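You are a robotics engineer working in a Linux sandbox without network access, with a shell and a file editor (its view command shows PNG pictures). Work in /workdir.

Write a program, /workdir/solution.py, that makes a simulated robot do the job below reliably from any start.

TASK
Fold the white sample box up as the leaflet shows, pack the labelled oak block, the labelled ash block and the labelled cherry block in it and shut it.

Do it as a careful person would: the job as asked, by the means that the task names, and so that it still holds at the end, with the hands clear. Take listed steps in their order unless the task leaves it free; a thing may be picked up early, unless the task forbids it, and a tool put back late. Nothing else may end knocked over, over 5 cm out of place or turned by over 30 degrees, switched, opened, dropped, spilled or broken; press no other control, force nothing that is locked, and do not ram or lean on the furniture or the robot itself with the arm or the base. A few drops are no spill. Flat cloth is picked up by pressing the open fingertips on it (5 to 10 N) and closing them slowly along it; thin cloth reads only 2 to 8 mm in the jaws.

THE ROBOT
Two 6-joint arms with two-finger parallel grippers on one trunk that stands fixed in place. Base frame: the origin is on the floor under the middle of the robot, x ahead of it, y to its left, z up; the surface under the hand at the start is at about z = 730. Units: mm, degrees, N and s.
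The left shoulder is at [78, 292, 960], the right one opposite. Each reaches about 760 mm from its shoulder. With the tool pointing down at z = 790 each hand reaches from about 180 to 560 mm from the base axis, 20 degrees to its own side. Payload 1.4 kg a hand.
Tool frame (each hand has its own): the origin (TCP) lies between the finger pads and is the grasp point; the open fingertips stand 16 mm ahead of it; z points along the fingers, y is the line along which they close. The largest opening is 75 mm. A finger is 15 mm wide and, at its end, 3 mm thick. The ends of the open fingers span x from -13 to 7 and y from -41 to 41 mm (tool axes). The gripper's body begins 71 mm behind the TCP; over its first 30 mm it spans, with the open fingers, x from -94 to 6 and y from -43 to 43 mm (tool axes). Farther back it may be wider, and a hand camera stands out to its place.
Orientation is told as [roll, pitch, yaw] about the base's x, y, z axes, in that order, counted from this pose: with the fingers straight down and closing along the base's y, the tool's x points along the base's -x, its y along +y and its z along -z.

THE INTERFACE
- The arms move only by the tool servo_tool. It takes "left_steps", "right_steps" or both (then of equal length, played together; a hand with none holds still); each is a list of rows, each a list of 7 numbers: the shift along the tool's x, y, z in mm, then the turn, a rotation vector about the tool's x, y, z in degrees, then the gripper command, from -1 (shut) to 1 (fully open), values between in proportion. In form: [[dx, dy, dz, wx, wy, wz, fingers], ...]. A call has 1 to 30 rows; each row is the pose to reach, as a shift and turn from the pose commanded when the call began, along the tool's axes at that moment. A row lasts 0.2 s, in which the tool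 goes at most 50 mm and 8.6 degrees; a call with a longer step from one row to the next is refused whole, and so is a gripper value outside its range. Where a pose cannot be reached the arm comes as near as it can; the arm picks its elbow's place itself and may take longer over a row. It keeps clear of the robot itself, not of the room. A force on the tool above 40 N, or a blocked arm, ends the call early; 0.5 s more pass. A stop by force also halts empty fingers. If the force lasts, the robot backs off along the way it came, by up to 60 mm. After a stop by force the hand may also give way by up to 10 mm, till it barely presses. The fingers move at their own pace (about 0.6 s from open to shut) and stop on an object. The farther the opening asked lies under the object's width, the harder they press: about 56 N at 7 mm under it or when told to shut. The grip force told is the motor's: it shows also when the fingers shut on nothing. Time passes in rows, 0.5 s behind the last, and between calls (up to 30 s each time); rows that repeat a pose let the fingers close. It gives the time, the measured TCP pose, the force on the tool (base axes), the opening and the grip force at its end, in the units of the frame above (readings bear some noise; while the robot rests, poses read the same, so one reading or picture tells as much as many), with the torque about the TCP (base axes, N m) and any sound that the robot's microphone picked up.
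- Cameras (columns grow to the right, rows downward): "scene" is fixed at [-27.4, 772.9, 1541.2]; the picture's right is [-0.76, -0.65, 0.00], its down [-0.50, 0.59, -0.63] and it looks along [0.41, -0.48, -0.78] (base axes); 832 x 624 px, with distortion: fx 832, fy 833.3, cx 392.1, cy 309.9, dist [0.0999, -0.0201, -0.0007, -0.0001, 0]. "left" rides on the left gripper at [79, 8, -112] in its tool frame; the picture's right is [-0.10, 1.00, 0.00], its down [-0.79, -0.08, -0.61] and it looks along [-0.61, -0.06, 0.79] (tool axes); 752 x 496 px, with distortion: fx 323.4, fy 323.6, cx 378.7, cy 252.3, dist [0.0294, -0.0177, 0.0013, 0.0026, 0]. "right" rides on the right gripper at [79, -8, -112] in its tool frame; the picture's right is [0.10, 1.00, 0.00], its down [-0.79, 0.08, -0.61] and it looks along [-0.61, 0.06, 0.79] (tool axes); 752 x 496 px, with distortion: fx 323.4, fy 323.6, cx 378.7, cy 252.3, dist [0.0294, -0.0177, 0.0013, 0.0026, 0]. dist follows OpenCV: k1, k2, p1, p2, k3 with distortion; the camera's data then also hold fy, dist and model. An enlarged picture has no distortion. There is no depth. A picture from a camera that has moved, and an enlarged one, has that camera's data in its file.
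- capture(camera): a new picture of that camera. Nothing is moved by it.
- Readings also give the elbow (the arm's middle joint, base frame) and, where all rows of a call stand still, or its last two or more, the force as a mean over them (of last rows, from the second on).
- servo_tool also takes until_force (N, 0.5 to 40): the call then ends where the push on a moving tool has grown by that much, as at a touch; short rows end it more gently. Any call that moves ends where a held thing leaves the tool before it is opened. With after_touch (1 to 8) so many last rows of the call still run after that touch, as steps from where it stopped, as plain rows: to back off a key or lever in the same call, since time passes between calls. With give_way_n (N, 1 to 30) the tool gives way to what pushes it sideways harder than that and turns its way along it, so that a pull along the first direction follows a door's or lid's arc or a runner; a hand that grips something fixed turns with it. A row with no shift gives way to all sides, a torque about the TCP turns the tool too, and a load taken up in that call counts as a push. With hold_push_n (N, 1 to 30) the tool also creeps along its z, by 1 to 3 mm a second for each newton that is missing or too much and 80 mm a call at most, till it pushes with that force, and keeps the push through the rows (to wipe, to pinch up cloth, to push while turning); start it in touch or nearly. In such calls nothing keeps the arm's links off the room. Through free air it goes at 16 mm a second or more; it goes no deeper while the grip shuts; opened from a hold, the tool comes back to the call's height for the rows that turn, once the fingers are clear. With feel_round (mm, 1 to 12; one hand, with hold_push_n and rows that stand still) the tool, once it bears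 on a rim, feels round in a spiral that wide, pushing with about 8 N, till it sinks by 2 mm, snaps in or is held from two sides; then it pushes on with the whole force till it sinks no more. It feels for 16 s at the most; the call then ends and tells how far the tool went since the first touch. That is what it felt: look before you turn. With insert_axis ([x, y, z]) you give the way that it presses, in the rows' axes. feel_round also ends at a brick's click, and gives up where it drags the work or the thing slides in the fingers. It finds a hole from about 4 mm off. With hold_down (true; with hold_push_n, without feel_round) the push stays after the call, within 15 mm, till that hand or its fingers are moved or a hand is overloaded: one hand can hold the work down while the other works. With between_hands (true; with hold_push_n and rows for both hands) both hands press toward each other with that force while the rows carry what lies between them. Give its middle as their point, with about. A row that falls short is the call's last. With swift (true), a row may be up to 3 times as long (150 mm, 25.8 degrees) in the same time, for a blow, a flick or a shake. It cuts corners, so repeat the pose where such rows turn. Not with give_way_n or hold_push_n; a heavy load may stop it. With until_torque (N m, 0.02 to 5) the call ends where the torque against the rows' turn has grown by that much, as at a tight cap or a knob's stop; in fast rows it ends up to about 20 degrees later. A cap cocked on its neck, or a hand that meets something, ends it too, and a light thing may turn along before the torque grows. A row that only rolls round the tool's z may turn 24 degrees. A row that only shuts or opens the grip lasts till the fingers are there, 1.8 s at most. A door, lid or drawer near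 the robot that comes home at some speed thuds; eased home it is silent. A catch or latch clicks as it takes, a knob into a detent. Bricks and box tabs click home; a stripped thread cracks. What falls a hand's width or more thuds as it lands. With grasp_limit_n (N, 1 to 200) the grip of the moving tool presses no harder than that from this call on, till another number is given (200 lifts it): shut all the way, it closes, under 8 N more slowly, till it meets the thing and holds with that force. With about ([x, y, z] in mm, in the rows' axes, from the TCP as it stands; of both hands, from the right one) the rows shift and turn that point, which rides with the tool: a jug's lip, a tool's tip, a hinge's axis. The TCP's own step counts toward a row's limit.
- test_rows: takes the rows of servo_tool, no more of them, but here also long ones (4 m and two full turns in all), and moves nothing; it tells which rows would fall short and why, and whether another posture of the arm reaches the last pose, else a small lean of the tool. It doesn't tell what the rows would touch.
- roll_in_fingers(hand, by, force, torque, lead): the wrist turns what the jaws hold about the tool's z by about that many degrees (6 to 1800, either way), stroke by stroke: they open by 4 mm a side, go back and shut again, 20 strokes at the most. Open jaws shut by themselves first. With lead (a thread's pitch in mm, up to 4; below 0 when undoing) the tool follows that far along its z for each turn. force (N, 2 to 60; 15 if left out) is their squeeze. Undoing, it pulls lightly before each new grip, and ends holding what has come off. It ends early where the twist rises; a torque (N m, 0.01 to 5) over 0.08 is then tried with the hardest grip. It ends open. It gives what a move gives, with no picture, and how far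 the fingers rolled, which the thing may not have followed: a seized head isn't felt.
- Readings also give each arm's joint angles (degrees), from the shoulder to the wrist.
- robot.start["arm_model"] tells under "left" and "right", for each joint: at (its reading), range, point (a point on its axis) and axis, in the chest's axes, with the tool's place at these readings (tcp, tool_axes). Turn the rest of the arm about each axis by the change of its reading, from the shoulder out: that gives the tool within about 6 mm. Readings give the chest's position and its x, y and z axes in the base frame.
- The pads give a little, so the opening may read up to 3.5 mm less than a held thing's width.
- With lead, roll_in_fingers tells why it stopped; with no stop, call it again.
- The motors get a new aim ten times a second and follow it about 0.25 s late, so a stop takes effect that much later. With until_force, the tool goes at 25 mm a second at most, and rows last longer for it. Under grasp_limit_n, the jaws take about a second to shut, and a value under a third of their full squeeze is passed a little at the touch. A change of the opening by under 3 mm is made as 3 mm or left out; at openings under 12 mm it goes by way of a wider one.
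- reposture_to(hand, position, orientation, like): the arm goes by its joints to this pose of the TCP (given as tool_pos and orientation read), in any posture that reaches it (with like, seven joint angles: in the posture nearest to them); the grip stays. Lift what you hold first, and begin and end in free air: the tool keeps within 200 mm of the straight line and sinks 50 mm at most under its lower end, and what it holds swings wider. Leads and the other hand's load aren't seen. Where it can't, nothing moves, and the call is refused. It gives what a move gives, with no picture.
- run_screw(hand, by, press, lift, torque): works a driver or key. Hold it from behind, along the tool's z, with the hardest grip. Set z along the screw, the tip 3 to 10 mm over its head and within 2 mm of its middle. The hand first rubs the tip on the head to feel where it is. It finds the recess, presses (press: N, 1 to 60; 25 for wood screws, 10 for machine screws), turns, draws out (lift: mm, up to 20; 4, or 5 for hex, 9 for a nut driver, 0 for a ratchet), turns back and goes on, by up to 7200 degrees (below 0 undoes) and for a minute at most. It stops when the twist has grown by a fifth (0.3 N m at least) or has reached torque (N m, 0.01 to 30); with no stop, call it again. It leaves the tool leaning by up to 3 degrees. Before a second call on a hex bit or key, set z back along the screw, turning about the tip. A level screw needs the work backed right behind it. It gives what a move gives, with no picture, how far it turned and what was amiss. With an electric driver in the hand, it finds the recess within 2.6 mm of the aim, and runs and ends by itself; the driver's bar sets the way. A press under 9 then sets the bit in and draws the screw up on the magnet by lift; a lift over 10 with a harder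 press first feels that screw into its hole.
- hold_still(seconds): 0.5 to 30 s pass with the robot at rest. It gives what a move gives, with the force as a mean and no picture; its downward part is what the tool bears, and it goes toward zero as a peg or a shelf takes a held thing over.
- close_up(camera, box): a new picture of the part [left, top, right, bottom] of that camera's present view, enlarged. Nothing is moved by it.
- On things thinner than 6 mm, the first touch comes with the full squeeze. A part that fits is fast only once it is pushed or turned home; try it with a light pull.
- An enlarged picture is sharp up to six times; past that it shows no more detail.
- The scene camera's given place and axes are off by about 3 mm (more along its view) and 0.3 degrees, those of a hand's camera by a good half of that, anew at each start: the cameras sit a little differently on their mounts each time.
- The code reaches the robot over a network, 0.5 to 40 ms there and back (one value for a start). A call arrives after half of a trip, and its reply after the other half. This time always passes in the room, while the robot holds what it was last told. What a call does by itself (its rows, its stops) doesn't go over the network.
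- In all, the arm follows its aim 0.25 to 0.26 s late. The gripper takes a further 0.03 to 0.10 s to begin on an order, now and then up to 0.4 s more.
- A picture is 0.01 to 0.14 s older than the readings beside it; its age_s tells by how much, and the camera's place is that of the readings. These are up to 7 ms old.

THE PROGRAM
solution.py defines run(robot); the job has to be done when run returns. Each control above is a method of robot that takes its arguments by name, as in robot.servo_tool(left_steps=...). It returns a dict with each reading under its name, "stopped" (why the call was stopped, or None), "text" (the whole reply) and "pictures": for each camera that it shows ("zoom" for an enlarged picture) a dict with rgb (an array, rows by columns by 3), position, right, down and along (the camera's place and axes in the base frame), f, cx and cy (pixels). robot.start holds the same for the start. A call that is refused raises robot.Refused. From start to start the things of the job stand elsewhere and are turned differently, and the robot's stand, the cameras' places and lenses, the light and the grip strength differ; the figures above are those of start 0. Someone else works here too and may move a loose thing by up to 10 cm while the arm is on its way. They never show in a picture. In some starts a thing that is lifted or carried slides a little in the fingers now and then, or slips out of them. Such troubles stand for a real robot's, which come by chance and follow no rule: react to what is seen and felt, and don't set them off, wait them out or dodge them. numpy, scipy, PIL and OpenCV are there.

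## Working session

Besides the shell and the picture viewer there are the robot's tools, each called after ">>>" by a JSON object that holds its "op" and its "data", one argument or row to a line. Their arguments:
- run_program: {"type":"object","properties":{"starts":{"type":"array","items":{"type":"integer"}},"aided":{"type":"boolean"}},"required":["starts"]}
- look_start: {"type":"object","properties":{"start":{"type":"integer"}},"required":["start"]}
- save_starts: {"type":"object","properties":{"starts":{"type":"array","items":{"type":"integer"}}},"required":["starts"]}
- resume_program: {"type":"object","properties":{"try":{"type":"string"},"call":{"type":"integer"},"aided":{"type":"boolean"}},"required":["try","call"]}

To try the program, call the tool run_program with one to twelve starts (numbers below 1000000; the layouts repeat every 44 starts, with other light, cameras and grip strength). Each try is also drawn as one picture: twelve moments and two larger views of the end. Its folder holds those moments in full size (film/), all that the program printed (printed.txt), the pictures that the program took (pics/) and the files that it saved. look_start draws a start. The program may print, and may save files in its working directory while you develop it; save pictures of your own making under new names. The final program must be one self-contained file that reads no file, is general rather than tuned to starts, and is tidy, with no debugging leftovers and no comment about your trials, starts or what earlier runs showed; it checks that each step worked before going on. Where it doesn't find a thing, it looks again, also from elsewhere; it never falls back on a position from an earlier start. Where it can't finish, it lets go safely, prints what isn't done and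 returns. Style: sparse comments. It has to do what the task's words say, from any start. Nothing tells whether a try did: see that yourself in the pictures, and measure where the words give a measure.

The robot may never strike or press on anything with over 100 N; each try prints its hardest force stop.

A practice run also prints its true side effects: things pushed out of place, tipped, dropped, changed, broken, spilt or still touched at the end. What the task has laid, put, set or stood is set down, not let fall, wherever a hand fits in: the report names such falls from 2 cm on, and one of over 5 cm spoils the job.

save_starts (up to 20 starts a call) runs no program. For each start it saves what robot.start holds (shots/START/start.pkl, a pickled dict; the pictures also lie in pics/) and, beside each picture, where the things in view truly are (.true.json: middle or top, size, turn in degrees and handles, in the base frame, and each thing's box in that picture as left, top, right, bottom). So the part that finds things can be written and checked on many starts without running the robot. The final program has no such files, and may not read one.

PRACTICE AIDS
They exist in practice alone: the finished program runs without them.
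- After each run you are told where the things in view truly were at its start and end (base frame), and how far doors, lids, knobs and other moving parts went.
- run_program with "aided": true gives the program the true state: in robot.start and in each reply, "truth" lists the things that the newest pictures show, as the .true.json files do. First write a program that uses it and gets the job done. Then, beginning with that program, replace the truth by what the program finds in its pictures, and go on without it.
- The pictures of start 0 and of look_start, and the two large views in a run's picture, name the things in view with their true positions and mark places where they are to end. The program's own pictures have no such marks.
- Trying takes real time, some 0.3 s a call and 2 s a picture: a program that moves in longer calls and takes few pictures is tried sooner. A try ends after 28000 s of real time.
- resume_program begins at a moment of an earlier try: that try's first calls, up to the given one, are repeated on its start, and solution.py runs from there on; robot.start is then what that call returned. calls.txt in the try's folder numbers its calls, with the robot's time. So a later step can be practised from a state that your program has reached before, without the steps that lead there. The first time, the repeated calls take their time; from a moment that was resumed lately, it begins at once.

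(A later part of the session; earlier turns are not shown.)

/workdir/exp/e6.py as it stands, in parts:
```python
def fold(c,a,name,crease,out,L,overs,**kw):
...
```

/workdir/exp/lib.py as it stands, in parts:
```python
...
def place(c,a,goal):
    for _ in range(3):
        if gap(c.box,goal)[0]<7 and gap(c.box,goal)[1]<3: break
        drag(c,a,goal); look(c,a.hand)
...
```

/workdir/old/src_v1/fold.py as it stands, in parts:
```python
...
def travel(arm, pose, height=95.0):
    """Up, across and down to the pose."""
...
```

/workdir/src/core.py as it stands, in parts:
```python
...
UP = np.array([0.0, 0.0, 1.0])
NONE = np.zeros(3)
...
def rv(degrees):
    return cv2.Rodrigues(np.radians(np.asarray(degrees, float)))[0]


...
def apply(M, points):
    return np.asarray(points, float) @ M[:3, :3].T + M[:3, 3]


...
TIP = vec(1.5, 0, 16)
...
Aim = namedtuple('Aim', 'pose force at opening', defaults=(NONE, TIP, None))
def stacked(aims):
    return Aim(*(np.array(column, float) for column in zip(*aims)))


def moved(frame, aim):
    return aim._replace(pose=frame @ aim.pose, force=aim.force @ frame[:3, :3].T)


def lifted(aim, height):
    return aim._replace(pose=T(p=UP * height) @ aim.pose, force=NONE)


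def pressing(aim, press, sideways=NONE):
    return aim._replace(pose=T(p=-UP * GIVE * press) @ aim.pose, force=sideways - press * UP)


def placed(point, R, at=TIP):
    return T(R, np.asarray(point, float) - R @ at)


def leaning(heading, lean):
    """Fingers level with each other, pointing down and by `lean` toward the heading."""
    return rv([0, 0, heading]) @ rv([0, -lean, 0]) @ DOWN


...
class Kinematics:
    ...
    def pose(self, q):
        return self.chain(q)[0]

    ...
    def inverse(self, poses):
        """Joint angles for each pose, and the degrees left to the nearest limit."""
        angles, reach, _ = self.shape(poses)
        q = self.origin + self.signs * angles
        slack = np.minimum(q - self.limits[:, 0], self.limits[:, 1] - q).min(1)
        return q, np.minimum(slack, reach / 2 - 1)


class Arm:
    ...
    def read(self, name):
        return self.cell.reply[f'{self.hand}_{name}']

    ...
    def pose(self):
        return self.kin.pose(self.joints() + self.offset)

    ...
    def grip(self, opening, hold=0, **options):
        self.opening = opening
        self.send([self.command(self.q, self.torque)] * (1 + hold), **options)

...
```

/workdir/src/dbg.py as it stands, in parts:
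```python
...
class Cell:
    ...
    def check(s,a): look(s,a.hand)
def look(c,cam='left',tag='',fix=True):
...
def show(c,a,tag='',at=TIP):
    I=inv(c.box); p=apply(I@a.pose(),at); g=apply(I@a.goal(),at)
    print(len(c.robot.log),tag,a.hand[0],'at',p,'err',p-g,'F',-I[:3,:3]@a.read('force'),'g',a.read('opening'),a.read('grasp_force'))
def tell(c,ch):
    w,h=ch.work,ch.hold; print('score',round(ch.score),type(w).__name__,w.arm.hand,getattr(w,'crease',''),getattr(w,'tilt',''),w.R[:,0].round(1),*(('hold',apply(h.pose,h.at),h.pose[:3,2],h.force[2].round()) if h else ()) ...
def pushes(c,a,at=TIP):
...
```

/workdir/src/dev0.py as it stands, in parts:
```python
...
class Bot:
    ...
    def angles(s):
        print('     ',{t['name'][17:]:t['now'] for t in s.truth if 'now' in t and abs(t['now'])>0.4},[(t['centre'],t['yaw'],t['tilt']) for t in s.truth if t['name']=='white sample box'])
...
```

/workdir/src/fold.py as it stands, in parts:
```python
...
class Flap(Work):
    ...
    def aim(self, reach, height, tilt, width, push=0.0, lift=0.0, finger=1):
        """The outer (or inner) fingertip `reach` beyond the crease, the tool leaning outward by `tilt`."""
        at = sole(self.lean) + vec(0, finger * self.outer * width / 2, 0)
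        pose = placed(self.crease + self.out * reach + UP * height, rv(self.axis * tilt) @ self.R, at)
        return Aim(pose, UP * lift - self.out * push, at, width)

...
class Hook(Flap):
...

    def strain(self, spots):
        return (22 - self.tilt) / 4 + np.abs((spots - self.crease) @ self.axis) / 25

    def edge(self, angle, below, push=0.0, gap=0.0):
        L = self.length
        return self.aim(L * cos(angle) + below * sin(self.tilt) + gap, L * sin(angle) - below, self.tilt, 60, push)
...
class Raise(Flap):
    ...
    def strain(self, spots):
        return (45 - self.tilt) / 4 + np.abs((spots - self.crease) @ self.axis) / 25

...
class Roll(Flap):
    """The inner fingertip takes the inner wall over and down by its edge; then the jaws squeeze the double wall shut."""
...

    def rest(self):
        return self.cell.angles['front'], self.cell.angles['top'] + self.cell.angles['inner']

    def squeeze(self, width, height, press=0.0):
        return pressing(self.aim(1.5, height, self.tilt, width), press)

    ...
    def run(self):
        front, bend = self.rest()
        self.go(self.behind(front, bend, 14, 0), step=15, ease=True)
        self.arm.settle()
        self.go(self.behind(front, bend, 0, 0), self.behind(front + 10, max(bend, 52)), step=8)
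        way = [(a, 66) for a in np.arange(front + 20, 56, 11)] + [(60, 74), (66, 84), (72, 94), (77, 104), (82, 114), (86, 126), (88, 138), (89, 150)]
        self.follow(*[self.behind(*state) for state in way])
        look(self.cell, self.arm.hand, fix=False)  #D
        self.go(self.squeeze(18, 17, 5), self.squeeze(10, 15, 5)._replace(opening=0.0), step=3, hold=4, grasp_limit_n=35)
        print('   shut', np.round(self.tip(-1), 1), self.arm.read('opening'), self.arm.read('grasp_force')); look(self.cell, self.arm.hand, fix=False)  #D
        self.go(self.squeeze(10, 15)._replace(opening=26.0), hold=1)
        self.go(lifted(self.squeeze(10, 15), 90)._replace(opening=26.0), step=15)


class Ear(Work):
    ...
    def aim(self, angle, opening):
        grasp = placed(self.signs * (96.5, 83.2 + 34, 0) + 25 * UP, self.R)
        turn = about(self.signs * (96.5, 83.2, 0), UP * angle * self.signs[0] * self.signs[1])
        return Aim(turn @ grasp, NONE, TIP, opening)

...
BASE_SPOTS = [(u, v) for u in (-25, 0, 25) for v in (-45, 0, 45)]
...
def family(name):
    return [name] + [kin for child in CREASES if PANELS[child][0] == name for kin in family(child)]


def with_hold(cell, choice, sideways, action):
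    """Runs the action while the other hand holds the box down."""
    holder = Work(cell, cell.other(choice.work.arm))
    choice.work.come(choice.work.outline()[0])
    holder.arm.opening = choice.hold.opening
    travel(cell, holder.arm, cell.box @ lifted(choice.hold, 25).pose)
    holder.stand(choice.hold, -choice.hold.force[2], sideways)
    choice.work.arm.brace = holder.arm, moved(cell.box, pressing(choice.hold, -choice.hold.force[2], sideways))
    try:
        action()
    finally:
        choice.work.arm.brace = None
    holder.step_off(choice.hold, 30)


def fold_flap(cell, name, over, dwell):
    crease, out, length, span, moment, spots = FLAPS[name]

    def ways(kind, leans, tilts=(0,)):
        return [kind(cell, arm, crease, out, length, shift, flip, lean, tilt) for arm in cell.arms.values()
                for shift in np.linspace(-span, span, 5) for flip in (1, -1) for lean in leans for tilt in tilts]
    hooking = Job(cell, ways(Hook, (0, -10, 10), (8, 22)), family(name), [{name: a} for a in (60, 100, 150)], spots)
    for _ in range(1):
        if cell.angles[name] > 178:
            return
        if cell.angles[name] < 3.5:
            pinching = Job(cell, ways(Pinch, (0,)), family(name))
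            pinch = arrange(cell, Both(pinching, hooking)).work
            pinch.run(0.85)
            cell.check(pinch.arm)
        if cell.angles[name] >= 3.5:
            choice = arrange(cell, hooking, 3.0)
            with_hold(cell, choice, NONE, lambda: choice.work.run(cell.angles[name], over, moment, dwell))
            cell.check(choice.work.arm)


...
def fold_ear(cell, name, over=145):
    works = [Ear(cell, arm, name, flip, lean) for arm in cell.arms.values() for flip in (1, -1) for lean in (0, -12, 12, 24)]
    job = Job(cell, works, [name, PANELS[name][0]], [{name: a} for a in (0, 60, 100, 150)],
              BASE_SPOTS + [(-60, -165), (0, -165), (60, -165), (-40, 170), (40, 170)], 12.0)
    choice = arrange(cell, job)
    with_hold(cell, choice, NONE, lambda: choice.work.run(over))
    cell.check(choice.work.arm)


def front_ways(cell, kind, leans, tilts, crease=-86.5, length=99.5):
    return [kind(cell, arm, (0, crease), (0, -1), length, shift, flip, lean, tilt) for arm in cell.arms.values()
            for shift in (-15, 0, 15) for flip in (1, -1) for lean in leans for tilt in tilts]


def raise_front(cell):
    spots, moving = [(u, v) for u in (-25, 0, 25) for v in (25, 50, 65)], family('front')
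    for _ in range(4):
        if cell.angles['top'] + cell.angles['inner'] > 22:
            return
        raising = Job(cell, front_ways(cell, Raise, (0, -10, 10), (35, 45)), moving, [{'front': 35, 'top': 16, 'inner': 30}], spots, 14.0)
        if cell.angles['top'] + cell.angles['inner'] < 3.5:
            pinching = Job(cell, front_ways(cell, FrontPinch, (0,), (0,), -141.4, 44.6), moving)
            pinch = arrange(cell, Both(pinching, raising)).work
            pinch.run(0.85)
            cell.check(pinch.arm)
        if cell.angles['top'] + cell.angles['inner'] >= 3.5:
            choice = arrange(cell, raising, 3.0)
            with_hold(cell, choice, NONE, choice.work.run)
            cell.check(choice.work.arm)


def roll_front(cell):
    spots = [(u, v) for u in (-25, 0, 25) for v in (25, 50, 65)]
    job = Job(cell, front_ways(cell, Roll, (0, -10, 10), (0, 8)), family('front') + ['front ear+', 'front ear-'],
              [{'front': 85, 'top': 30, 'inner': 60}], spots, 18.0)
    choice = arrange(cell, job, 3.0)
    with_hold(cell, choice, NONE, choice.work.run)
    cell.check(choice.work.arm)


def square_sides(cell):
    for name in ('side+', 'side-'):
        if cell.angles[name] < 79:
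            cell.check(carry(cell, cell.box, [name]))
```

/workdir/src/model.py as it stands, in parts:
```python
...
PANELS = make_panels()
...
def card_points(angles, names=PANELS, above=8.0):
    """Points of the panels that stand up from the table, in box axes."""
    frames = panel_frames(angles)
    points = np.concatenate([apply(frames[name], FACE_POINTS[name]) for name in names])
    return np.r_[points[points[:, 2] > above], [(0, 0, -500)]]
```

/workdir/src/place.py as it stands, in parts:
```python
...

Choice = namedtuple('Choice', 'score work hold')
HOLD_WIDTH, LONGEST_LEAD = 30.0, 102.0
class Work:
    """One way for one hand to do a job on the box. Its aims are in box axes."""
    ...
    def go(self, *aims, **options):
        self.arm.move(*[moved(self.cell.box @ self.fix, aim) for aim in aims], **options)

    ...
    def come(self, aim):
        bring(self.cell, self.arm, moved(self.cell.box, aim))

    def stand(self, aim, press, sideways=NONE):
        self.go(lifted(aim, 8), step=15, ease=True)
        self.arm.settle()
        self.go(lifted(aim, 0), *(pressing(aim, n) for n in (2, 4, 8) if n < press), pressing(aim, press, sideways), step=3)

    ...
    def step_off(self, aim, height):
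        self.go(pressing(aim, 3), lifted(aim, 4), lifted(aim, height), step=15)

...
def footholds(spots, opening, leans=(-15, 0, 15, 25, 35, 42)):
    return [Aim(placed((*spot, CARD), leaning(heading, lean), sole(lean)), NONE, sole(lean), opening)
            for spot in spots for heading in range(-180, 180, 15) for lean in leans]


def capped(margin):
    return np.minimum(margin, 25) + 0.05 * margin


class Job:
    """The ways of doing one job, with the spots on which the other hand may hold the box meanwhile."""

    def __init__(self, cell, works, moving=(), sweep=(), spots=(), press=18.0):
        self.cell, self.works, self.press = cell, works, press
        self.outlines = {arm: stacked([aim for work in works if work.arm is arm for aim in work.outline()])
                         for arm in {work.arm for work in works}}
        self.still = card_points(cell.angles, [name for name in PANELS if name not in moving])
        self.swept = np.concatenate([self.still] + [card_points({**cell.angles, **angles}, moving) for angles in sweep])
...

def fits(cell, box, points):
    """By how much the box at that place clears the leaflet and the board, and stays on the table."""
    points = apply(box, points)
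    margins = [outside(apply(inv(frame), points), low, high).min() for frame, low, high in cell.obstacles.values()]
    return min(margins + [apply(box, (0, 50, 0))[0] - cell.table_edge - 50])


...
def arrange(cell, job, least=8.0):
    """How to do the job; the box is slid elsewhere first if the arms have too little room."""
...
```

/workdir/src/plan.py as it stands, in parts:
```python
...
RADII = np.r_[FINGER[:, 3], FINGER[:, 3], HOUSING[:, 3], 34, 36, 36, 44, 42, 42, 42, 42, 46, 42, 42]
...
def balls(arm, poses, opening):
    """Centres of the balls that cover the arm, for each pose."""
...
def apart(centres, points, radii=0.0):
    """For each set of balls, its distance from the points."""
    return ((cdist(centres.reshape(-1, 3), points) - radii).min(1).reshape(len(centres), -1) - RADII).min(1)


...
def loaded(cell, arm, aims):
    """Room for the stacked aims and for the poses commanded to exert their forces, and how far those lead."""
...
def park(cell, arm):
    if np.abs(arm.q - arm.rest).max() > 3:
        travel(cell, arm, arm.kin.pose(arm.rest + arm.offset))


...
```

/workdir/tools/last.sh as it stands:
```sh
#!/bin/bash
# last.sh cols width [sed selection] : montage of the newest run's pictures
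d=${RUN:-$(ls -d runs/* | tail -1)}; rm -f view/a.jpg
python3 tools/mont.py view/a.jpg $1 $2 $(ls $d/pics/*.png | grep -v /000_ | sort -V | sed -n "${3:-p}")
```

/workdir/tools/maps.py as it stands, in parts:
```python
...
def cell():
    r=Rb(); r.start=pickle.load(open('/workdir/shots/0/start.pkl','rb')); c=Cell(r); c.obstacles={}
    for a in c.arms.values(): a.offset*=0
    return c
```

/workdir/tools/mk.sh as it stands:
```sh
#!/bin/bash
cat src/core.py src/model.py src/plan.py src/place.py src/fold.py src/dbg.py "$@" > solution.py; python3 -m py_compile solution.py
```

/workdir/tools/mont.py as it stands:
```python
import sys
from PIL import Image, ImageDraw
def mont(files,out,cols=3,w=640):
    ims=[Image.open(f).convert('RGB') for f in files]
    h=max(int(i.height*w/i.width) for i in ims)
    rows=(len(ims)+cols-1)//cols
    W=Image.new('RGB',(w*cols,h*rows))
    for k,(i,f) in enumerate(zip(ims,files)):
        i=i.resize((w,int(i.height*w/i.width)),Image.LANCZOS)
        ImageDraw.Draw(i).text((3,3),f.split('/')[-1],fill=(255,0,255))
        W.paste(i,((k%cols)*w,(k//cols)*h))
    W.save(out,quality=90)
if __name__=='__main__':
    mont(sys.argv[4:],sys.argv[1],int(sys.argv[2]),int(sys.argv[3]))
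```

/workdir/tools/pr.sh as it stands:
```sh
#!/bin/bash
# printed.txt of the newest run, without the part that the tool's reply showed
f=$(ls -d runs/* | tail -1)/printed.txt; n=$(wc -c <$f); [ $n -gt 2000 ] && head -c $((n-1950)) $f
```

View /workdir/view/a.jpg

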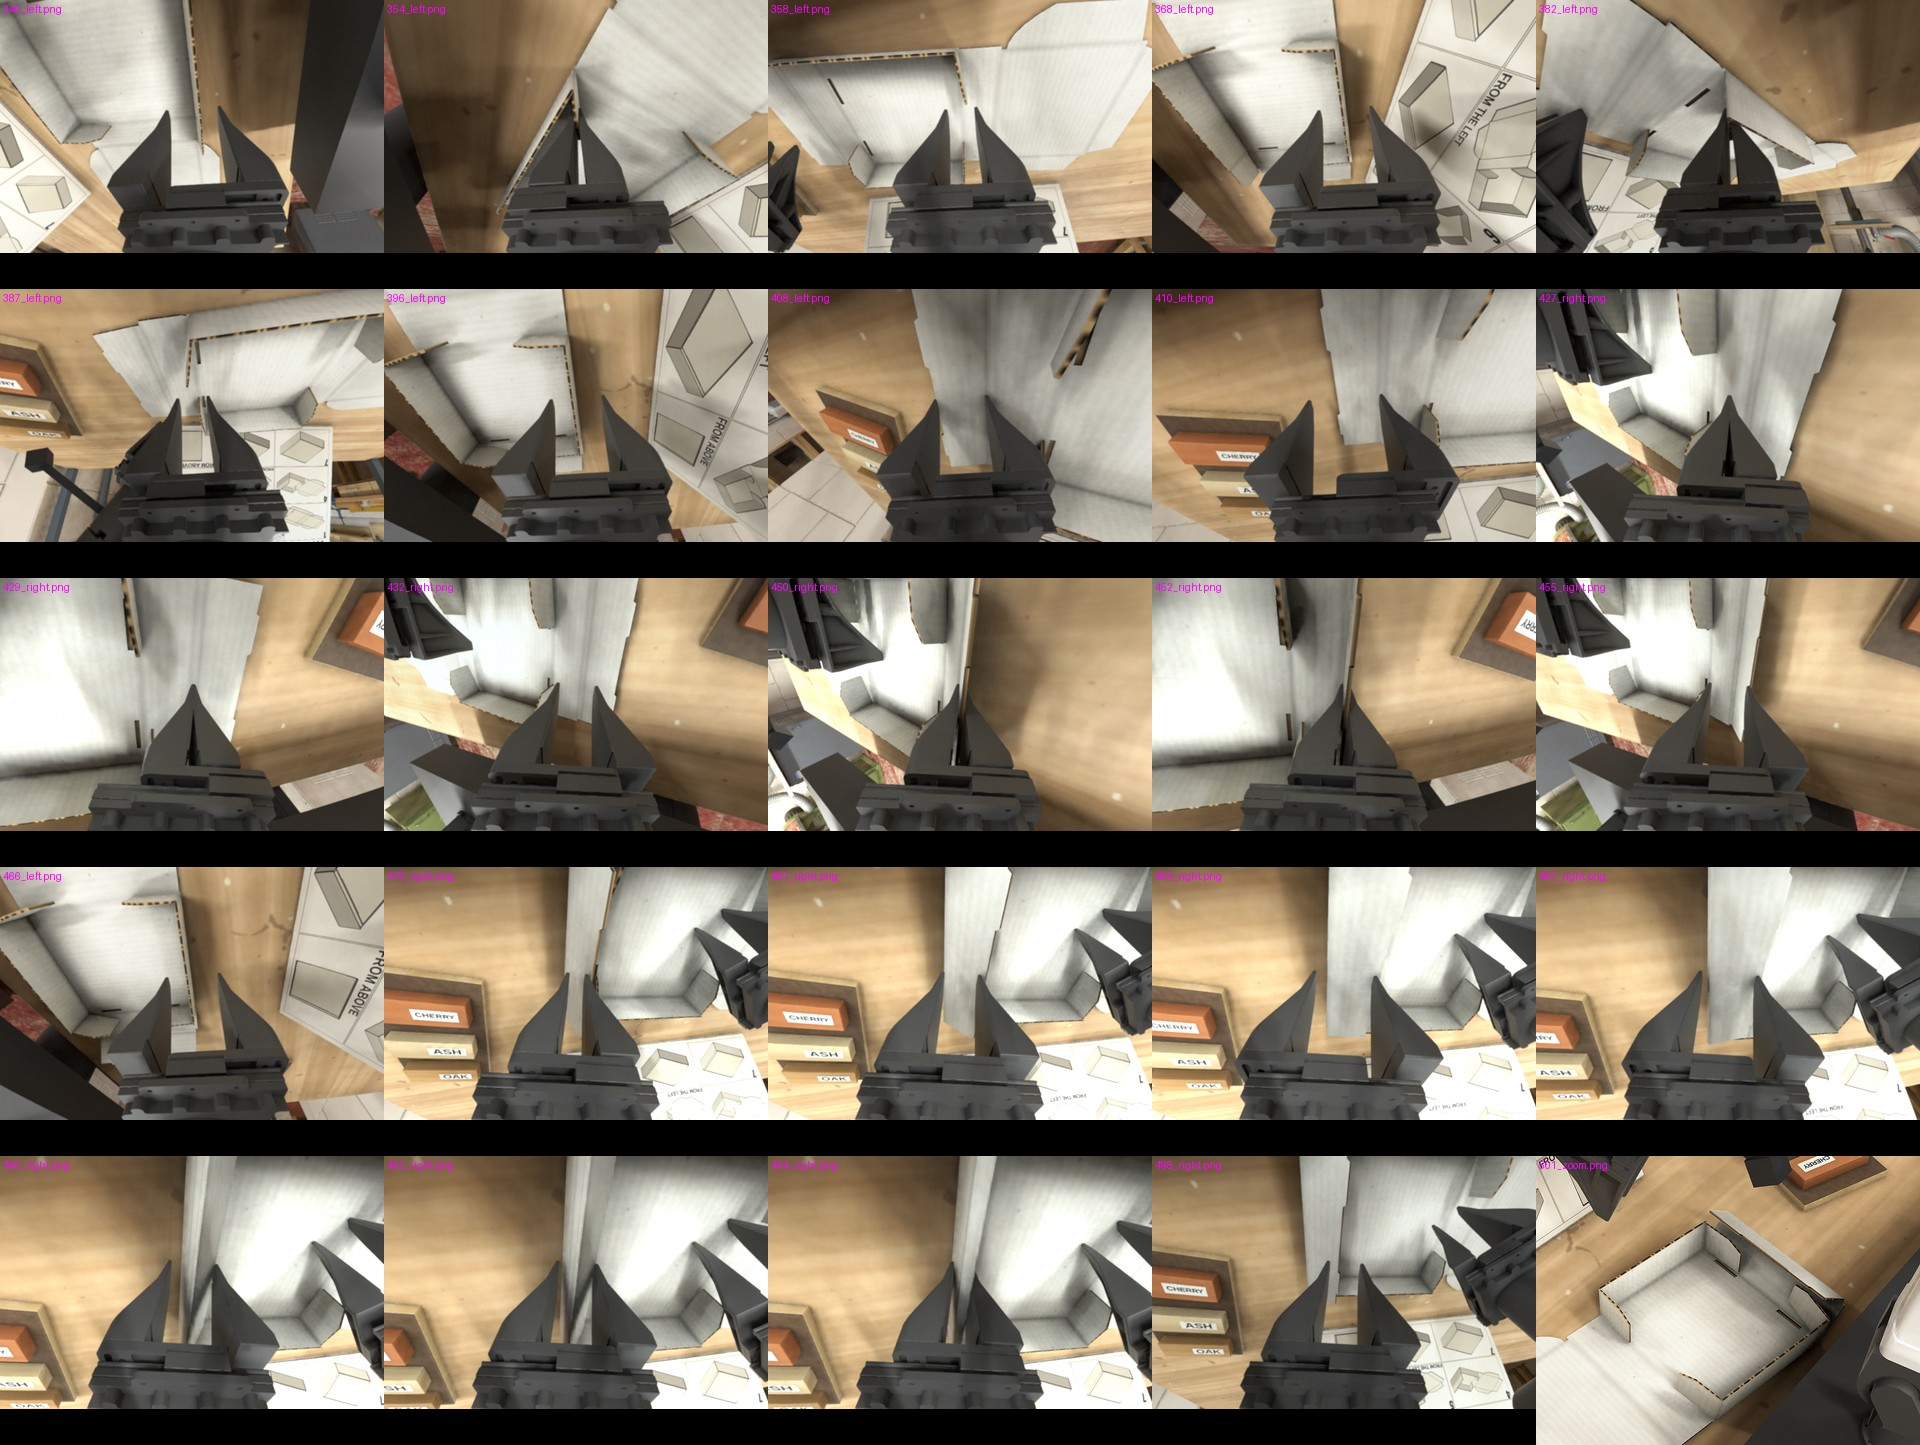

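```bash
cd /workdir
python3 - <<'E'
import re
p='src/place.py'; s=open(p).read()
a=s.index('class Job:'); b=s.index('def fits(')
new='''class Holds:
    """The aims at which the other hand may press on the box while the work is at these points of its outline."""

    def __init__(self, aims, press, during=slice(None), card=None):
        self.aims, self.press, self.during, self.card = aims, press, during, card
        self.stack = stacked([pressing(aim, 1.0) for aim in aims])
        self.spots = np.array([apply(aim.pose, aim.at) for aim in aims])

    def reachable(self, cell, box, arm):
        aims = moved(box, self.stack._replace(force=self.stack.force * self.press))
        near = np.flatnonzero(arm.kin.inverse(aims.pose)[1] > 0)
        aims = Aim(*(column[near] for column in aims))
        press = self.press * np.minimum(1, LONGEST_LEAD / loaded(cell, arm, aims)[2])
        margin, led, _ = loaded(cell, arm, aims._replace(force=aims.force * press[:, None] / self.press))
        cost = 5 * np.arccos(-aims.pose[:, 2, 2].clip(-1, 1)) + 0.5 * (self.press - press)
        good = np.flatnonzero(margin > 0)
        return near[good], margin[good], cost[good], press[good], balls(arm, aims.pose[good], aims.opening[good]), led[good]

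    def best(self, reachable, work, own, ahead, card, ceiling, floor):
        index, margin, cost, press, centres, led = reachable
        best, own, ahead = (floor, None), own[self.during], ahead[self.during]
        if not len(index):
            return best
        points, radii = own.reshape(-1, 3), np.tile(RADII, len(own))
        margin = np.minimum(margin, apart(centres, points, radii) - 8)
        cost = cost + (work.strain(self.spots[index]) if self.card is None else 0)
        for i in np.argsort(cost - capped(margin))[:60]:
            if min(ceiling, capped(margin[i]) - cost[i]) <= best[0]:
                break
            m = min(margin[i], 2 * apart(centres[i:i + 1], card)[0],
                    apart(np.array([led[i], centres[i]]), np.r_[points, ahead.reshape(-1, 3)], np.tile(radii, 2)).min() - 4)
            if min(ceiling, capped(m) - cost[i]) > best[0]:
                best = min(ceiling, capped(m) - cost[i]), self.aims[index[i]]._replace(force=-UP * press[i])
        return best


def standing_on(spots, press):
    return Holds(footholds(spots, HOLD_WIDTH), press)


class Job:
    """The ways of doing one job, and what the other hand has to do meanwhile."""

    def __init__(self, cell, works, moving=(), sweep=(), *holds):
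        self.cell, self.works, self.holds = cell, works, holds
        self.outlines = {arm: stacked([aim for work in works if work.arm is arm for aim in work.outline()])
                         for arm in {work.arm for work in works}}
        self.still = card_points(cell.angles, [name for name in PANELS if name not in moving])
        self.swept = np.concatenate([self.still] + [card_points({**cell.angles, **angles}, moving) for angles in sweep])

    def rate_works(self, box):
        rated = []
        for arm, outline in self.outlines.items():
            works = [work for work in self.works if work.arm is arm]
            aims = moved(box, outline)
            margin, led, _ = loaded(self.cell, arm, aims)
            centres = balls(arm, aims.pose, aims.opening)
            margin = margin.reshape(len(works), -1).min(1)
            for work, m, own, ahead in zip(works, margin, np.split(centres, len(works)), np.split(led, len(works))):
                if m > 0:
                    m = min(m, 3 * apart(own, apply(box, self.still)).min() + 10)
                rated.append((capped(m) - work.cost, work, own, ahead))
        return sorted(rated, key=lambda item: -item[0])

    def rate(self, box, enough=-99.0):
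        best, reachable = Choice(enough, None, ()), {}
        for score, work, own, ahead in self.rate_works(box)[:16 * max(1, len(self.holds)) ** 2]:
            if score <= best.score:
                break
            other, chosen = self.cell.other(work.arm), []
            for holds in self.holds:
                if (holds, other) not in reachable:
                    reachable[holds, other] = holds.reachable(self.cell, box, other)
                card = apply(box, self.swept if holds.card is None else holds.card)
                score, hold = holds.best(reachable[holds, other], work, own, ahead, card, score, best.score)
                if hold is None:
                    break
                chosen.append(hold)
            else:
                best = Choice(score, work, chosen)
        return best


'''
s=s[:a]+new+s[b:]
s=s.replace("'score work hold'","'score work holds'")
open(p,'w').write(s)

p='src/fold.py'; s=open(p).read()
a=s.index('def with_hold('); b=s.index('def fold_flap(')
s=s[:a]+'''def with_hold(cell, work, hold, action):
    """Runs the action while the other hand holds the box down."""
    holder = Work(cell, cell.other(work.arm))
    work.come(work.outline()[0])
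    holder.arm.opening = hold.opening
    travel(cell, holder.arm, cell.box @ lifted(hold, 25).pose)
    holder.stand(hold, -hold.force[2])
    work.arm.brace = holder.arm, moved(cell.box, pressing(hold, -hold.force[2]))
    try:
        action()
    finally:
        work.arm.brace = None
    holder.step_off(hold, 30)


'''+s[b:]
s=s.replace("for a in (60, 100, 150)], spots)","for a in (60, 100, 150)],\n                  standing_on(spots, 18.0))")
s=s.replace("with_hold(cell, choice, NONE, ","with_hold(cell, choice.work, *choice.holds, ")
s=s.replace("BASE_SPOTS + [(-60, -165), (0, -165), (60, -165), (-40, 170), (40, 170)], 12.0)","standing_on(BASE_SPOTS + [(-60, -165), (0, -165), (60, -165), (-40, 170), (40, 170)], 12.0))")
s=s.replace("'inner': 30}], spots, 14.0)","'inner': 30}],\n                      standing_on(spots, 14.0))")
s=s.replace("def front_ways(cell, kind, leans, tilts, crease=-86.5, length=99.5):","def front_ways(cell, kind, leans, tilts, crease=-86.5, length=99.5, shifts=(-15, 0, 15)):")
s=s.replace("for shift in (-15, 0, 15) for flip","for shift in shifts for flip")
a=s.index('def roll_front('); b=s.index('def square_sides(')
s=s[:a]+'''def ridge_presses():
    """Shut fingertips on the top of the double wall."""
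    return [Aim(placed((u, -81.0, 52.0), rv([0, tilt, 0]) @ leaning(heading + skew, 0)), NONE, TIP, 0.0)
            for u in (-80, -65, -50, 50, 65, 80) for heading in (90, -90) for skew in (-25, 0, 25) for tilt in (-24, -12, 0, 12, 24)]


def roll_front(cell):
    spots = [(u, v) for u in (-50, -25, 0, 25, 50) for v in (25, 50, 65)]
    rest = card_points(cell.angles, [name for name in PANELS if name not in family('front') + ['front ear+', 'front ear-', 'side+', 'side-']])
    job = Job(cell, front_ways(cell, Roll, (0, -10, 10, -20, 20), (0, 8), shifts=(-60, -45, -30, 30, 45, 60)),
              family('front') + ['front ear+', 'front ear-'], [{'front': 85, 'top': 30, 'inner': 60}],
              Holds(ridge_presses(), 26.0, slice(-1, None), rest), standing_on(spots, 18.0))
    _, roll, (press, hold) = arrange(cell, job, 3.0)
    with_hold(cell, roll, hold, roll.run)
    cell.angles.update(front=90, top=60, inner=118)
    presser = Work(cell, cell.other(roll.arm))
    presser.arm.opening = 0.0
    travel(cell, presser.arm, cell.box @ lifted(press, 30).pose)
    presser.stand(lifted(press, 3), 8)
    show(cell, presser.arm, 'on'); look(cell, presser.arm.hand, fix=False)  #D
    for n in (14, 20, -press.force[2]):
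        presser.go(pressing(press, n), hold=3)
        show(cell, presser.arm, 'press'); show(cell, roll.arm, 'roller'); look(cell, roll.arm.hand, fix=False)  #D
    roll.arm.grip(0.0, hold=4, grasp_limit_n=25)
    show(cell, presser.arm, 'squeezed'); show(cell, roll.arm, 'roller'); look(cell, roll.arm.hand, fix=False)  #D
    cell.robot.hold_still(seconds=4)
    presser.step_off(press, 40)
    look(cell, roll.arm.hand, fix=False)  #D
    roll.leave()
    cell.check(roll.arm)


'''+s[b:]
s=s.replace('''        self.go(self.squeeze(18, 17, 5), self.squeeze(10, 15, 5)._replace(opening=0.0), step=3, hold=4, grasp_limit_n=35)
''','''        self.go(self.squeeze(18, 17), self.squeeze(12, 17)._replace(opening=0.0), step=3, hold=4, grasp_limit_n=10)
''')
s=s.replace('''        self.go(self.squeeze(10, 15)._replace(opening=26.0), hold=1)
        self.go(lifted(self.squeeze(10, 15), 90)._replace(opening=26.0), step=15)
''','''
    def leave(self):
        self.go(self.squeeze(10, 17)._replace(opening=26.0), hold=1)
        self.go(lifted(self.squeeze(10, 17), 90)._replace(opening=26.0), step=15)
''')
s=s.replace('''    def rest(self):
        return self.cell.angles['front']''','''    def strain(self, spots):
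        return np.abs((spots - self.crease) @ self.axis) / 12

    def rest(self):
        return self.cell.angles['front']''')
open(p,'w').write(s)
p='src/dbg.py'; s=open(p).read()
s=s.replace("w,h=ch.work,ch.hold; print(","w=ch.work; print(").replace("*(('hold',apply(h.pose,h.at),h.pose[:3,2],h.force[2].round()) if h else ()))","getattr(w,'lean',''),*[x for h in ch.holds for x in ('hold',apply(h.pose,h.at),h.pose[:3,2],h.force[2].round())])")
open(p,'w').write(s)
E
cat > exp/e19.py <<'E'
RESUME=('042_start0',410)
def main(c):
    roll_front(c)
    for a in c.arms.values(): park(c,a)
    look(c,((0,-30,20),170))
E
tools/mk.sh exp/e19.py; time python3 tools/fake.py | tail -30
```

```text
424 follow [-0. -0.  0.] r at [ 30.  -63.7  60.1] err [0. 0. 0.] F [-0.2 -0.2 -0.8] g 49.46666666666667 0.0
425   
426 follow [-0. -0.  0.] r at [ 30.  -57.2  51.1] err [0. 0. 0.] F [-0.2 -0.2 -0.8] g 49.55555555555556 0.0
427 follow [-0. -0.  0.] r at [ 30.  -53.8  41.4] err [0. 0. 0.] F [-0.2 -0.2 -0.8] g 46.222222222222214 0.0
428   
429 follow [-0. -0.  0.] r at [ 30.  -54.   31.8] err [0. 0. 0.] F [-0.2 -0.2 -0.8] g 42.66666666666667 0.0
430 follow [-0. -0.  0.] r at [ 30.  -57.2  25. ] err [0. 0. 0.] F [-0.2 -0.2 -0.8] g 36.72 0.0
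431   
432 follow [-0. -0.  0.] r at [ 30.  -62.2  20. ] err [0. 0. 0.] F [-0.2 -0.2 -0.8] g 30.48 0.0
433   
   shut [-4.4 17.8] 0.0 0.0
435   
439 on l at [ 80.  -81.   53.7] err [0. 0. 0.] F [ 0.6  0.1 -0.7] g 0.0 0.1
440   
441 press l at [ 80.  -81.   49.8] err [0. 0. 0.] F [ 0.6  0.1 -0.7] g 0.0 0.1
441 roller r at [ 35.2 -82.3  19.7] err [0. 0. 0.] F [-0.2 -0.2 -0.8] g 0.0 0.0
442   
443 press l at [ 80.  -81.   48.8] err [0. 0. 0.] F [ 0.6  0.1 -0.7] g 0.0 0.1
443 roller r at [ 35.2 -82.3  19.7] err [0. 0. 0.] F [-0.2 -0.2 -0.8] g 0.0 0.0
444   
445 press l at [ 80.  -81.   47.8] err [0. 0. 0.] F [ 0.6  0.1 -0.7] g 0.0 0.1
445 roller r at [ 35.2 -82.3  19.7] err [0. 0. 0.] F [-0.2 -0.2 -0.8] g 0.0 0.0
446   
447 squeezed l at [ 80.  -81.   47.8] err [0. 0. 0.] F [ 0.6  0.1 -0.7] g 0.0 0.1
447 roller r at [ 35.2 -82.3  19.7] err [0. 0. 0.] F [-0.2 -0.2 -0.8] g 0.0 0.0
448   
451   
454   
457   
calls 31 time 63 cpu 1.5
real	0m2.388s
user	0m2.075s
sys	0m0.353s
```

```bash
cd /workdir && python3 tools/fake.py | head -8
```

```text
score 9 Roll right [ 30.  -86.5   0. ] 8 [0.9 0.  0.3] -20 hold [ 80. -81.  52.] [-0.4  0.  -0.9] -26.0 hold [25. 50.  3.] [ 0.  0. -1.] -18.0
417 follow [-0. -0.  0.] r at [  30.  -124.6   68.2] err [0. 0. 0.] F [-0.2 -0.2 -0.8] g 13.999999999999998 0.0
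418 follow [-0. -0.  0.] r at [  30.  -111.2   73.9] err [0. 0. 0.] F [-0.2 -0.2 -0.8] g 14.316666666666666 0.0
419   
420 follow [-0. -0.  0.] r at [ 30.  -96.8  76.9] err [0. 0. 0.] F [-0.2 -0.2 -0.8] g 21.28333333333333 0.0
421 follow [-0. -0.  0.] r at [ 30.  -86.1  74.1] err [0. 0. 0.] F [-0.2 -0.2 -0.8] g 29.2 0.0
422   
423 follow [-0. -0.  0.] r at [ 30.  -73.8  68.2] err [0. 0. 0.] F [-0.2 -0.2 -0.8] g 39.33333333333333 0.0
```

>>> {"op": "resume_program", "data": {
  "try": "042_start0",
  "call": 410,
  "aided": true
}}

```text
start 0: the program ran to its end; ended at 962 s after 50 calls; force stops 0; side effects: sample box front is still touched; sample box inner is still touched; picture: runs/043_start0/film.png
truly, at the start (base frame, mm): white sample box middle [336.0, 246.0, 731.0], turned -7.0 degrees; labelled oak block middle [517.0, -143.0, 751.0], turned 71.0 degrees; white sample box inside top [336.0, 248.0, 733.0], turned -7.0 degrees; labelled ash block middle [441.0, -117.0, 751.0], turned 71.0 degrees; labelled cherry block middle [366.0, -90.0, 751.0], turned 71.0 degrees; order board middle [441.0, -117.0, 736.0], turned 71.0 degrees; white sample box inner wall middle [317.0, 82.0, 731.0], turned to 0.0 degrees (shut 90.0, open 0.0); white sample box front wall middle [324.0, 136.0, 731.0], turned to -0.0 degrees (shut 90.0, open 0.0); white sample box wall top middle [320.0, 109.0, 731.0], turned to -0.0 degrees (shut 90.0, open 0.0); white sample box left front ear middle [204.0, 148.0, 731.0], turned to -0.0 degrees (shut 90.0, open 0.0); white sample box left side middle [216.0, 260.0, 731.0], turned to 0.0 degrees (shut 90.0, open 0.0); white sample box right front ear middle [443.0, 121.0, 731.0], turned to -0.0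 degrees (shut 90.0, open 0.0); white sample box right side middle [456.0, 232.0, 731.0], turned to 0.0 degrees (shut 90.0, open 0.0); white sample box back wall middle [349.0, 356.0, 731.0], turned to -0.0 degrees (shut 90.0, open 0.0); white sample box left back ear middle [229.0, 369.0, 731.0], turned to 0.0 degrees (shut 90.0, open 0.0); white sample box right back ear middle [469.0, 342.0, 731.0], turned to 0.0 degrees (shut 90.0, open 0.0)
truly, at the end (base frame, mm): white sample box middle [320.0, 221.0, 755.0], turned -9.0 degrees; labelled oak block middle [517.0, -143.0, 751.0], turned 71.0 degrees; white sample box inside top [320.0, 223.0, 756.0], turned -9.0 degrees; labelled ash block middle [441.0, -117.0, 751.0], turned 71.0 degrees; labelled cherry block middle [366.0, -90.0, 751.0], turned 71.0 degrees; white sample box wall top middle [306.0, 133.0, 824.0], turned to 8.7 degrees (shut 90.0, open 0.0); white sample box inner wall middle [310.0, 154.0, 817.0], turned to 111.7 degrees (shut 90.0, open 0.0); white sample box front wall middle [306.0, 135.0, 797.0], turned to 73.9 degrees (shut 90.0, open 0.0); white sample box right front ear middle [375.0, 133.0, 796.0], turned to 88.5 degrees (shut 90.0, open 0.0); white sample box right side middle [416.0, 210.0, 779.0], turned to 89.4 degrees (shut 90.0, open 0.0); white sample box left side middle [226.0, 241.0, 779.0], turned to 91.5 degrees (shut 90.0, open 0.0); white sample box right back ear middle [403.0, 296.0, 762.0], turned to 87.2 degrees (shut 90.0, open 0.0); white sample box left back ear middle [266.0, 321.0, 761.0], turned to 80.4 degrees (shut 90.0, open 0.0); white sample box back wall middle [337.0, 328.0, 736.0], turned to 5.2 degrees (shut 90.0, open 0.0); order board middle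 [441.0, -117.0, 736.0], turned 71.0 degrees; box leaflet middle [661.0, 278.0, 863.0], turned -94.0 degrees
truly, parts that move: white sample box inner wall turns from 90 (shut) to 0 (open) degrees: 0 at the start, 0 to 111.7 on the way, 111.7 at the end; white sample box front wall turns from 90 (shut) to 0 (open) degrees: -0 at the start, -2.8 to 87 on the way, 73.9 at the end; white sample box wall top turns from 90 (shut) to 0 (open) degrees: -0 at the start, -1.1 to 17.6 on the way, 8.7 at the end; white sample box left front ear turns from 90 (shut) to 0 (open) degrees: -0 at the start, -0.7 to 140 on the way, 98.8 at the end; white sample box left side turns from 90 (shut) to 0 (open) degrees: 0 at the start, 0 to 92.2 on the way, 91.5 at the end; white sample box right front ear turns from 90 (shut) to 0 (open) degrees: -0 at the start, -0 to 89.4 on the way, 88.5 at the end; white sample box right side turns from 90 (shut) to 0 (open) degrees: 0 at the start, 0 to 92 on the way, 89.4 at the end; white sample box back wall turns from 90 (shut) to 0 (open) degrees: -0 at the start, -0.7 to 5.2 on the way, 5.2 at the end
227.0, 731.0], -9.0, 0)
433 follow [-0.4  0.9 -1.2] r at [ 30.6 -45.9  42.5] err [ 0.6  8.1 10.7] F [ 0.8  4.9 -9.4] g 42.5 0.3
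434 follow [ 0.4  1.7 -3.6] r at [ 31.4 -50.6  40.1] err [ 1.4  6.6 15.1] F [  0.4   0.7 -12.2] g 39.8 16.9
435  inner=102 wall top=8 front=87 +fe=89 +be=87 +side=89 -be=80 -fe=124 -side=92 ([323.0, 227.0, 731.0], -9.0, 0)
436 follow [ 1.5  2.7 -6.9] r at [ 31.8 -54.3  39.3] err [ 1.7  7.9 19.2] F [  2.8   1.1 -17.8] g 38.5 30.7
437  inner=106 wall top=3 front=87 +fe=89 +be=87 +side=89 -be=80 -fe=123 -side=92 ([323.0, 227.0, 731.0], -9.0, 0)
   shut [-35.8  43.6] 38.6 11.6
439  inner=104 wall top=7 front=86 +fe=89 +be=87 +side=89 -be=80 -fe=121 -side=92 ([323.0, 227.0, 731.0], -9.0, 0)
445 on l at [ 81.  -80.6  50.9] err [ 1.   0.4 -2.9] F [ -0.1  -0.5 -10.7] g 0.0 2.8
446  inner=104 wall top=9 +fe=89 front=84 +side=89 -fe=116 -side=92 +be=87 -be=80 ([324.0, 228.0, 731.0], -9.0, 0)
447 press l at [ 80.9 -80.6  49.9] err [0.9 0.4 0.1] F [ -0.3  -1.  -16.5] g 0.0 3.1
447 roller r at [ 40.7 -69.9  43.3] err [ 5.5 12.4 23.6] F [ 0.1 -3.7 -2.4] g 37.9 8.0
448  inner=104 wall top=9 +fe=89 front=83 +side=89 -fe=116 -side=92 +be=87 -be=80 ([324.0, 228.0, 731.0], -9.0, 0)
449 press l at [ 81.5 -80.7  49.1] err [1.5 0.3 0.3] F [ -4.1   0.5 -21.7] g 0.0 3.4
449 roller r at [ 40.4 -70.8  42.6] err [ 5.3 11.5 22.9] F [ 2.2 -3.7 -2.4] g 37.8 8.0
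450  inner=104 wall top=10 +fe=89 front=83 +side=89 -fe=115 -side=92 +be=87 -be=80 ([324.0, 228.0, 732.0], -9.0, 0)
451 press l at [ 82.1 -80.8  48. ] err [2.1 0.2 0.2] F [  1.2  -1.2 -28.3] g 0.0 2.7
451 roller r at [ 40.4 -70.8  42.6] err [ 5.3 11.5 22.9] F [ 0.7 -4.1 -2.2] g 37.8 7.7
452  inner=104 wall top=10 +fe=89 front=83 +side=89 -fe=115 -side=92 +be=87 -be=80 ([324.0, 228.0, 732.0], -9.0, 0)
453 squeezed l at [ 82.1 -80.8  48. ] err [2.1 0.2 0.2] F [  1.9  -0.5 -28. ] g 0.0 2.5
453 roller r at [ 40.2 -71.7  41.8] err [ 5.1 10.6 22.1] F [ 1.6 -2.9 -1.3] g 35.9 20.9
454  inner=107 wall top=7 +fe=89 front=83 +side=89 -fe=114 -side=92 +be=87 -be=80 ([324.0, 228.0, 732.0], -9.0, 0)
457  inner=109 wall top=6 front=84 +fe=89 -fe=112 +side=89 -side=92 +be=87 -be=80 ([326.0, 231.0, 732.0], -9.0, 0)
  !! 459 None {'right hand out of reach, approached as far as the arm can': 'row 5 (row 5: the arm would meet the other arm; short by 15.0 mm and 0.0 degrees)'}
TROUBLE the right arm was stopped
460  wall top=9 inner=112 front=74 +fe=88 +side=89 -side=92 +be=87 -be=80 back=5 ([320.0, 221.0, 755.0], -9.0, 11)
```

```bash
cd /workdir && tools/pr.sh; tools/last.sh 4 470
```

```text
score 9 Roll right [ 30.  -86.5   0. ] 8 [0.9 0.  0.3] -20 hold [ 80. -81.  52.] [-0.4  0.  -0.9] -26.0 hold [25. 50.  3.] [ 0.  0. -1.] -18.0
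421 follow [-0.1 -0.8 -0.6] r at [  32.4 -113.2   77.1] err [ 2.4 11.4  8.9] F [-0.2  1.4 -0.1] g 13.1 0.0
422 follow [-0.4 -0.9 -0.7] r at [  32.2 -109.6   75.9] err [2.2 1.6 2. ] F [ 0.2 12.5 -2.6] g 13.1 0.1
423  inner=57 +be=87 wall top=16 front=40 +fe=86 +side=90 -be=80 -fe=78 -side=81 ([323.0, 227.0, 731.0], -9.0, 0)
424 follow [-0.7 -0.6 -0.3] r at [  31.7 -102.    73.5] err [ 1.7 -5.3 -3.4] F [-1.2  9.2 -2.7] g 20.9 0.1
425 follow [-1.  -0.2  0.1] r at [ 31.4 -93.2  69.2] err [ 1.4 -7.1 -4.9] F [-0.8 11.5 -3.1] g 28.7 0.1
426  inner=74 +be=87 wall top=18 front=44 +fe=86 +side=90 -be=80 -fe=78 -side=81 ([323.0, 227.0, 731.0], -9.0, 0)
427 follow [-1.3  0.3  0.9] r at [ 30.2 -83.3  59.2] err [ 0.2 -9.5 -8.9] F [-1.8  9.9 -3.3] g 39.5 0.0
428 follow [-1.2  0.8  1. ] r at [ 30.  -69.3  56.4] err [-0.  -5.6 -3.7] F [-1.4  6.7 -4.5] g 49.4 0.0
429  inner=91 wall top=17 +be=87 front=59 +fe=88 +side=90 -be=80 -fe=90 -side=80 ([323.0, 227.0, 731.0], -9.0, 0)
430 follow [-1.2  0.8  0.9] r at [ 30.1 -57.   52. ] err [0.1 0.2 0.9] F [ 0.3 10.6 -4.9] g 49.4 0.1
431 follow [-0.8  1.   0. ] r at [ 29.8 -50.3  47.1] err [-0.2  3.5  5.7] F [-1.3  3.7 -6. ] g 46.4 0.1
432  inner=92 wall top=16 front=80 +fe=89 +be=87 +side=89 -be=80 -fe=118 -side=87 ([323.0, 227.0, 731.0], -9.0, 0)
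433 follow [-0.4  0.9 -1.2] r at [ 30.6 -45.9  42.5] err [ 0.6  8.1 10.7] F [ 0.8  4.9 -9.4] g 42.5 0.3
434 follow [ 0.4  1.7 -3.6] r at [ 31.4 -50.6  40.1] err [ 1.4  6.6 15.1] F [  0.4   0.7 -12.2] g 39.8 16.9
435  inner=102 wall top=8 front=87 +fe=89 +be=87 +side=89 -be=80 -fe=124 -side=92 ([323.0, 227.0, 731.0], -9.0, 0)
436 follow [ 1.5  2.7 -6.9] r at [ 31.8 -54.3  39.3] err [ 1.7  7.9 19.2] F [  2.8   1.1 -17.8] g 38.5 30.7
437  inner=106 wall top=3 front=87 +fe=89 +be=87 +side=89 -be=80 -fe=123 -side=92 ([323.0, 
```

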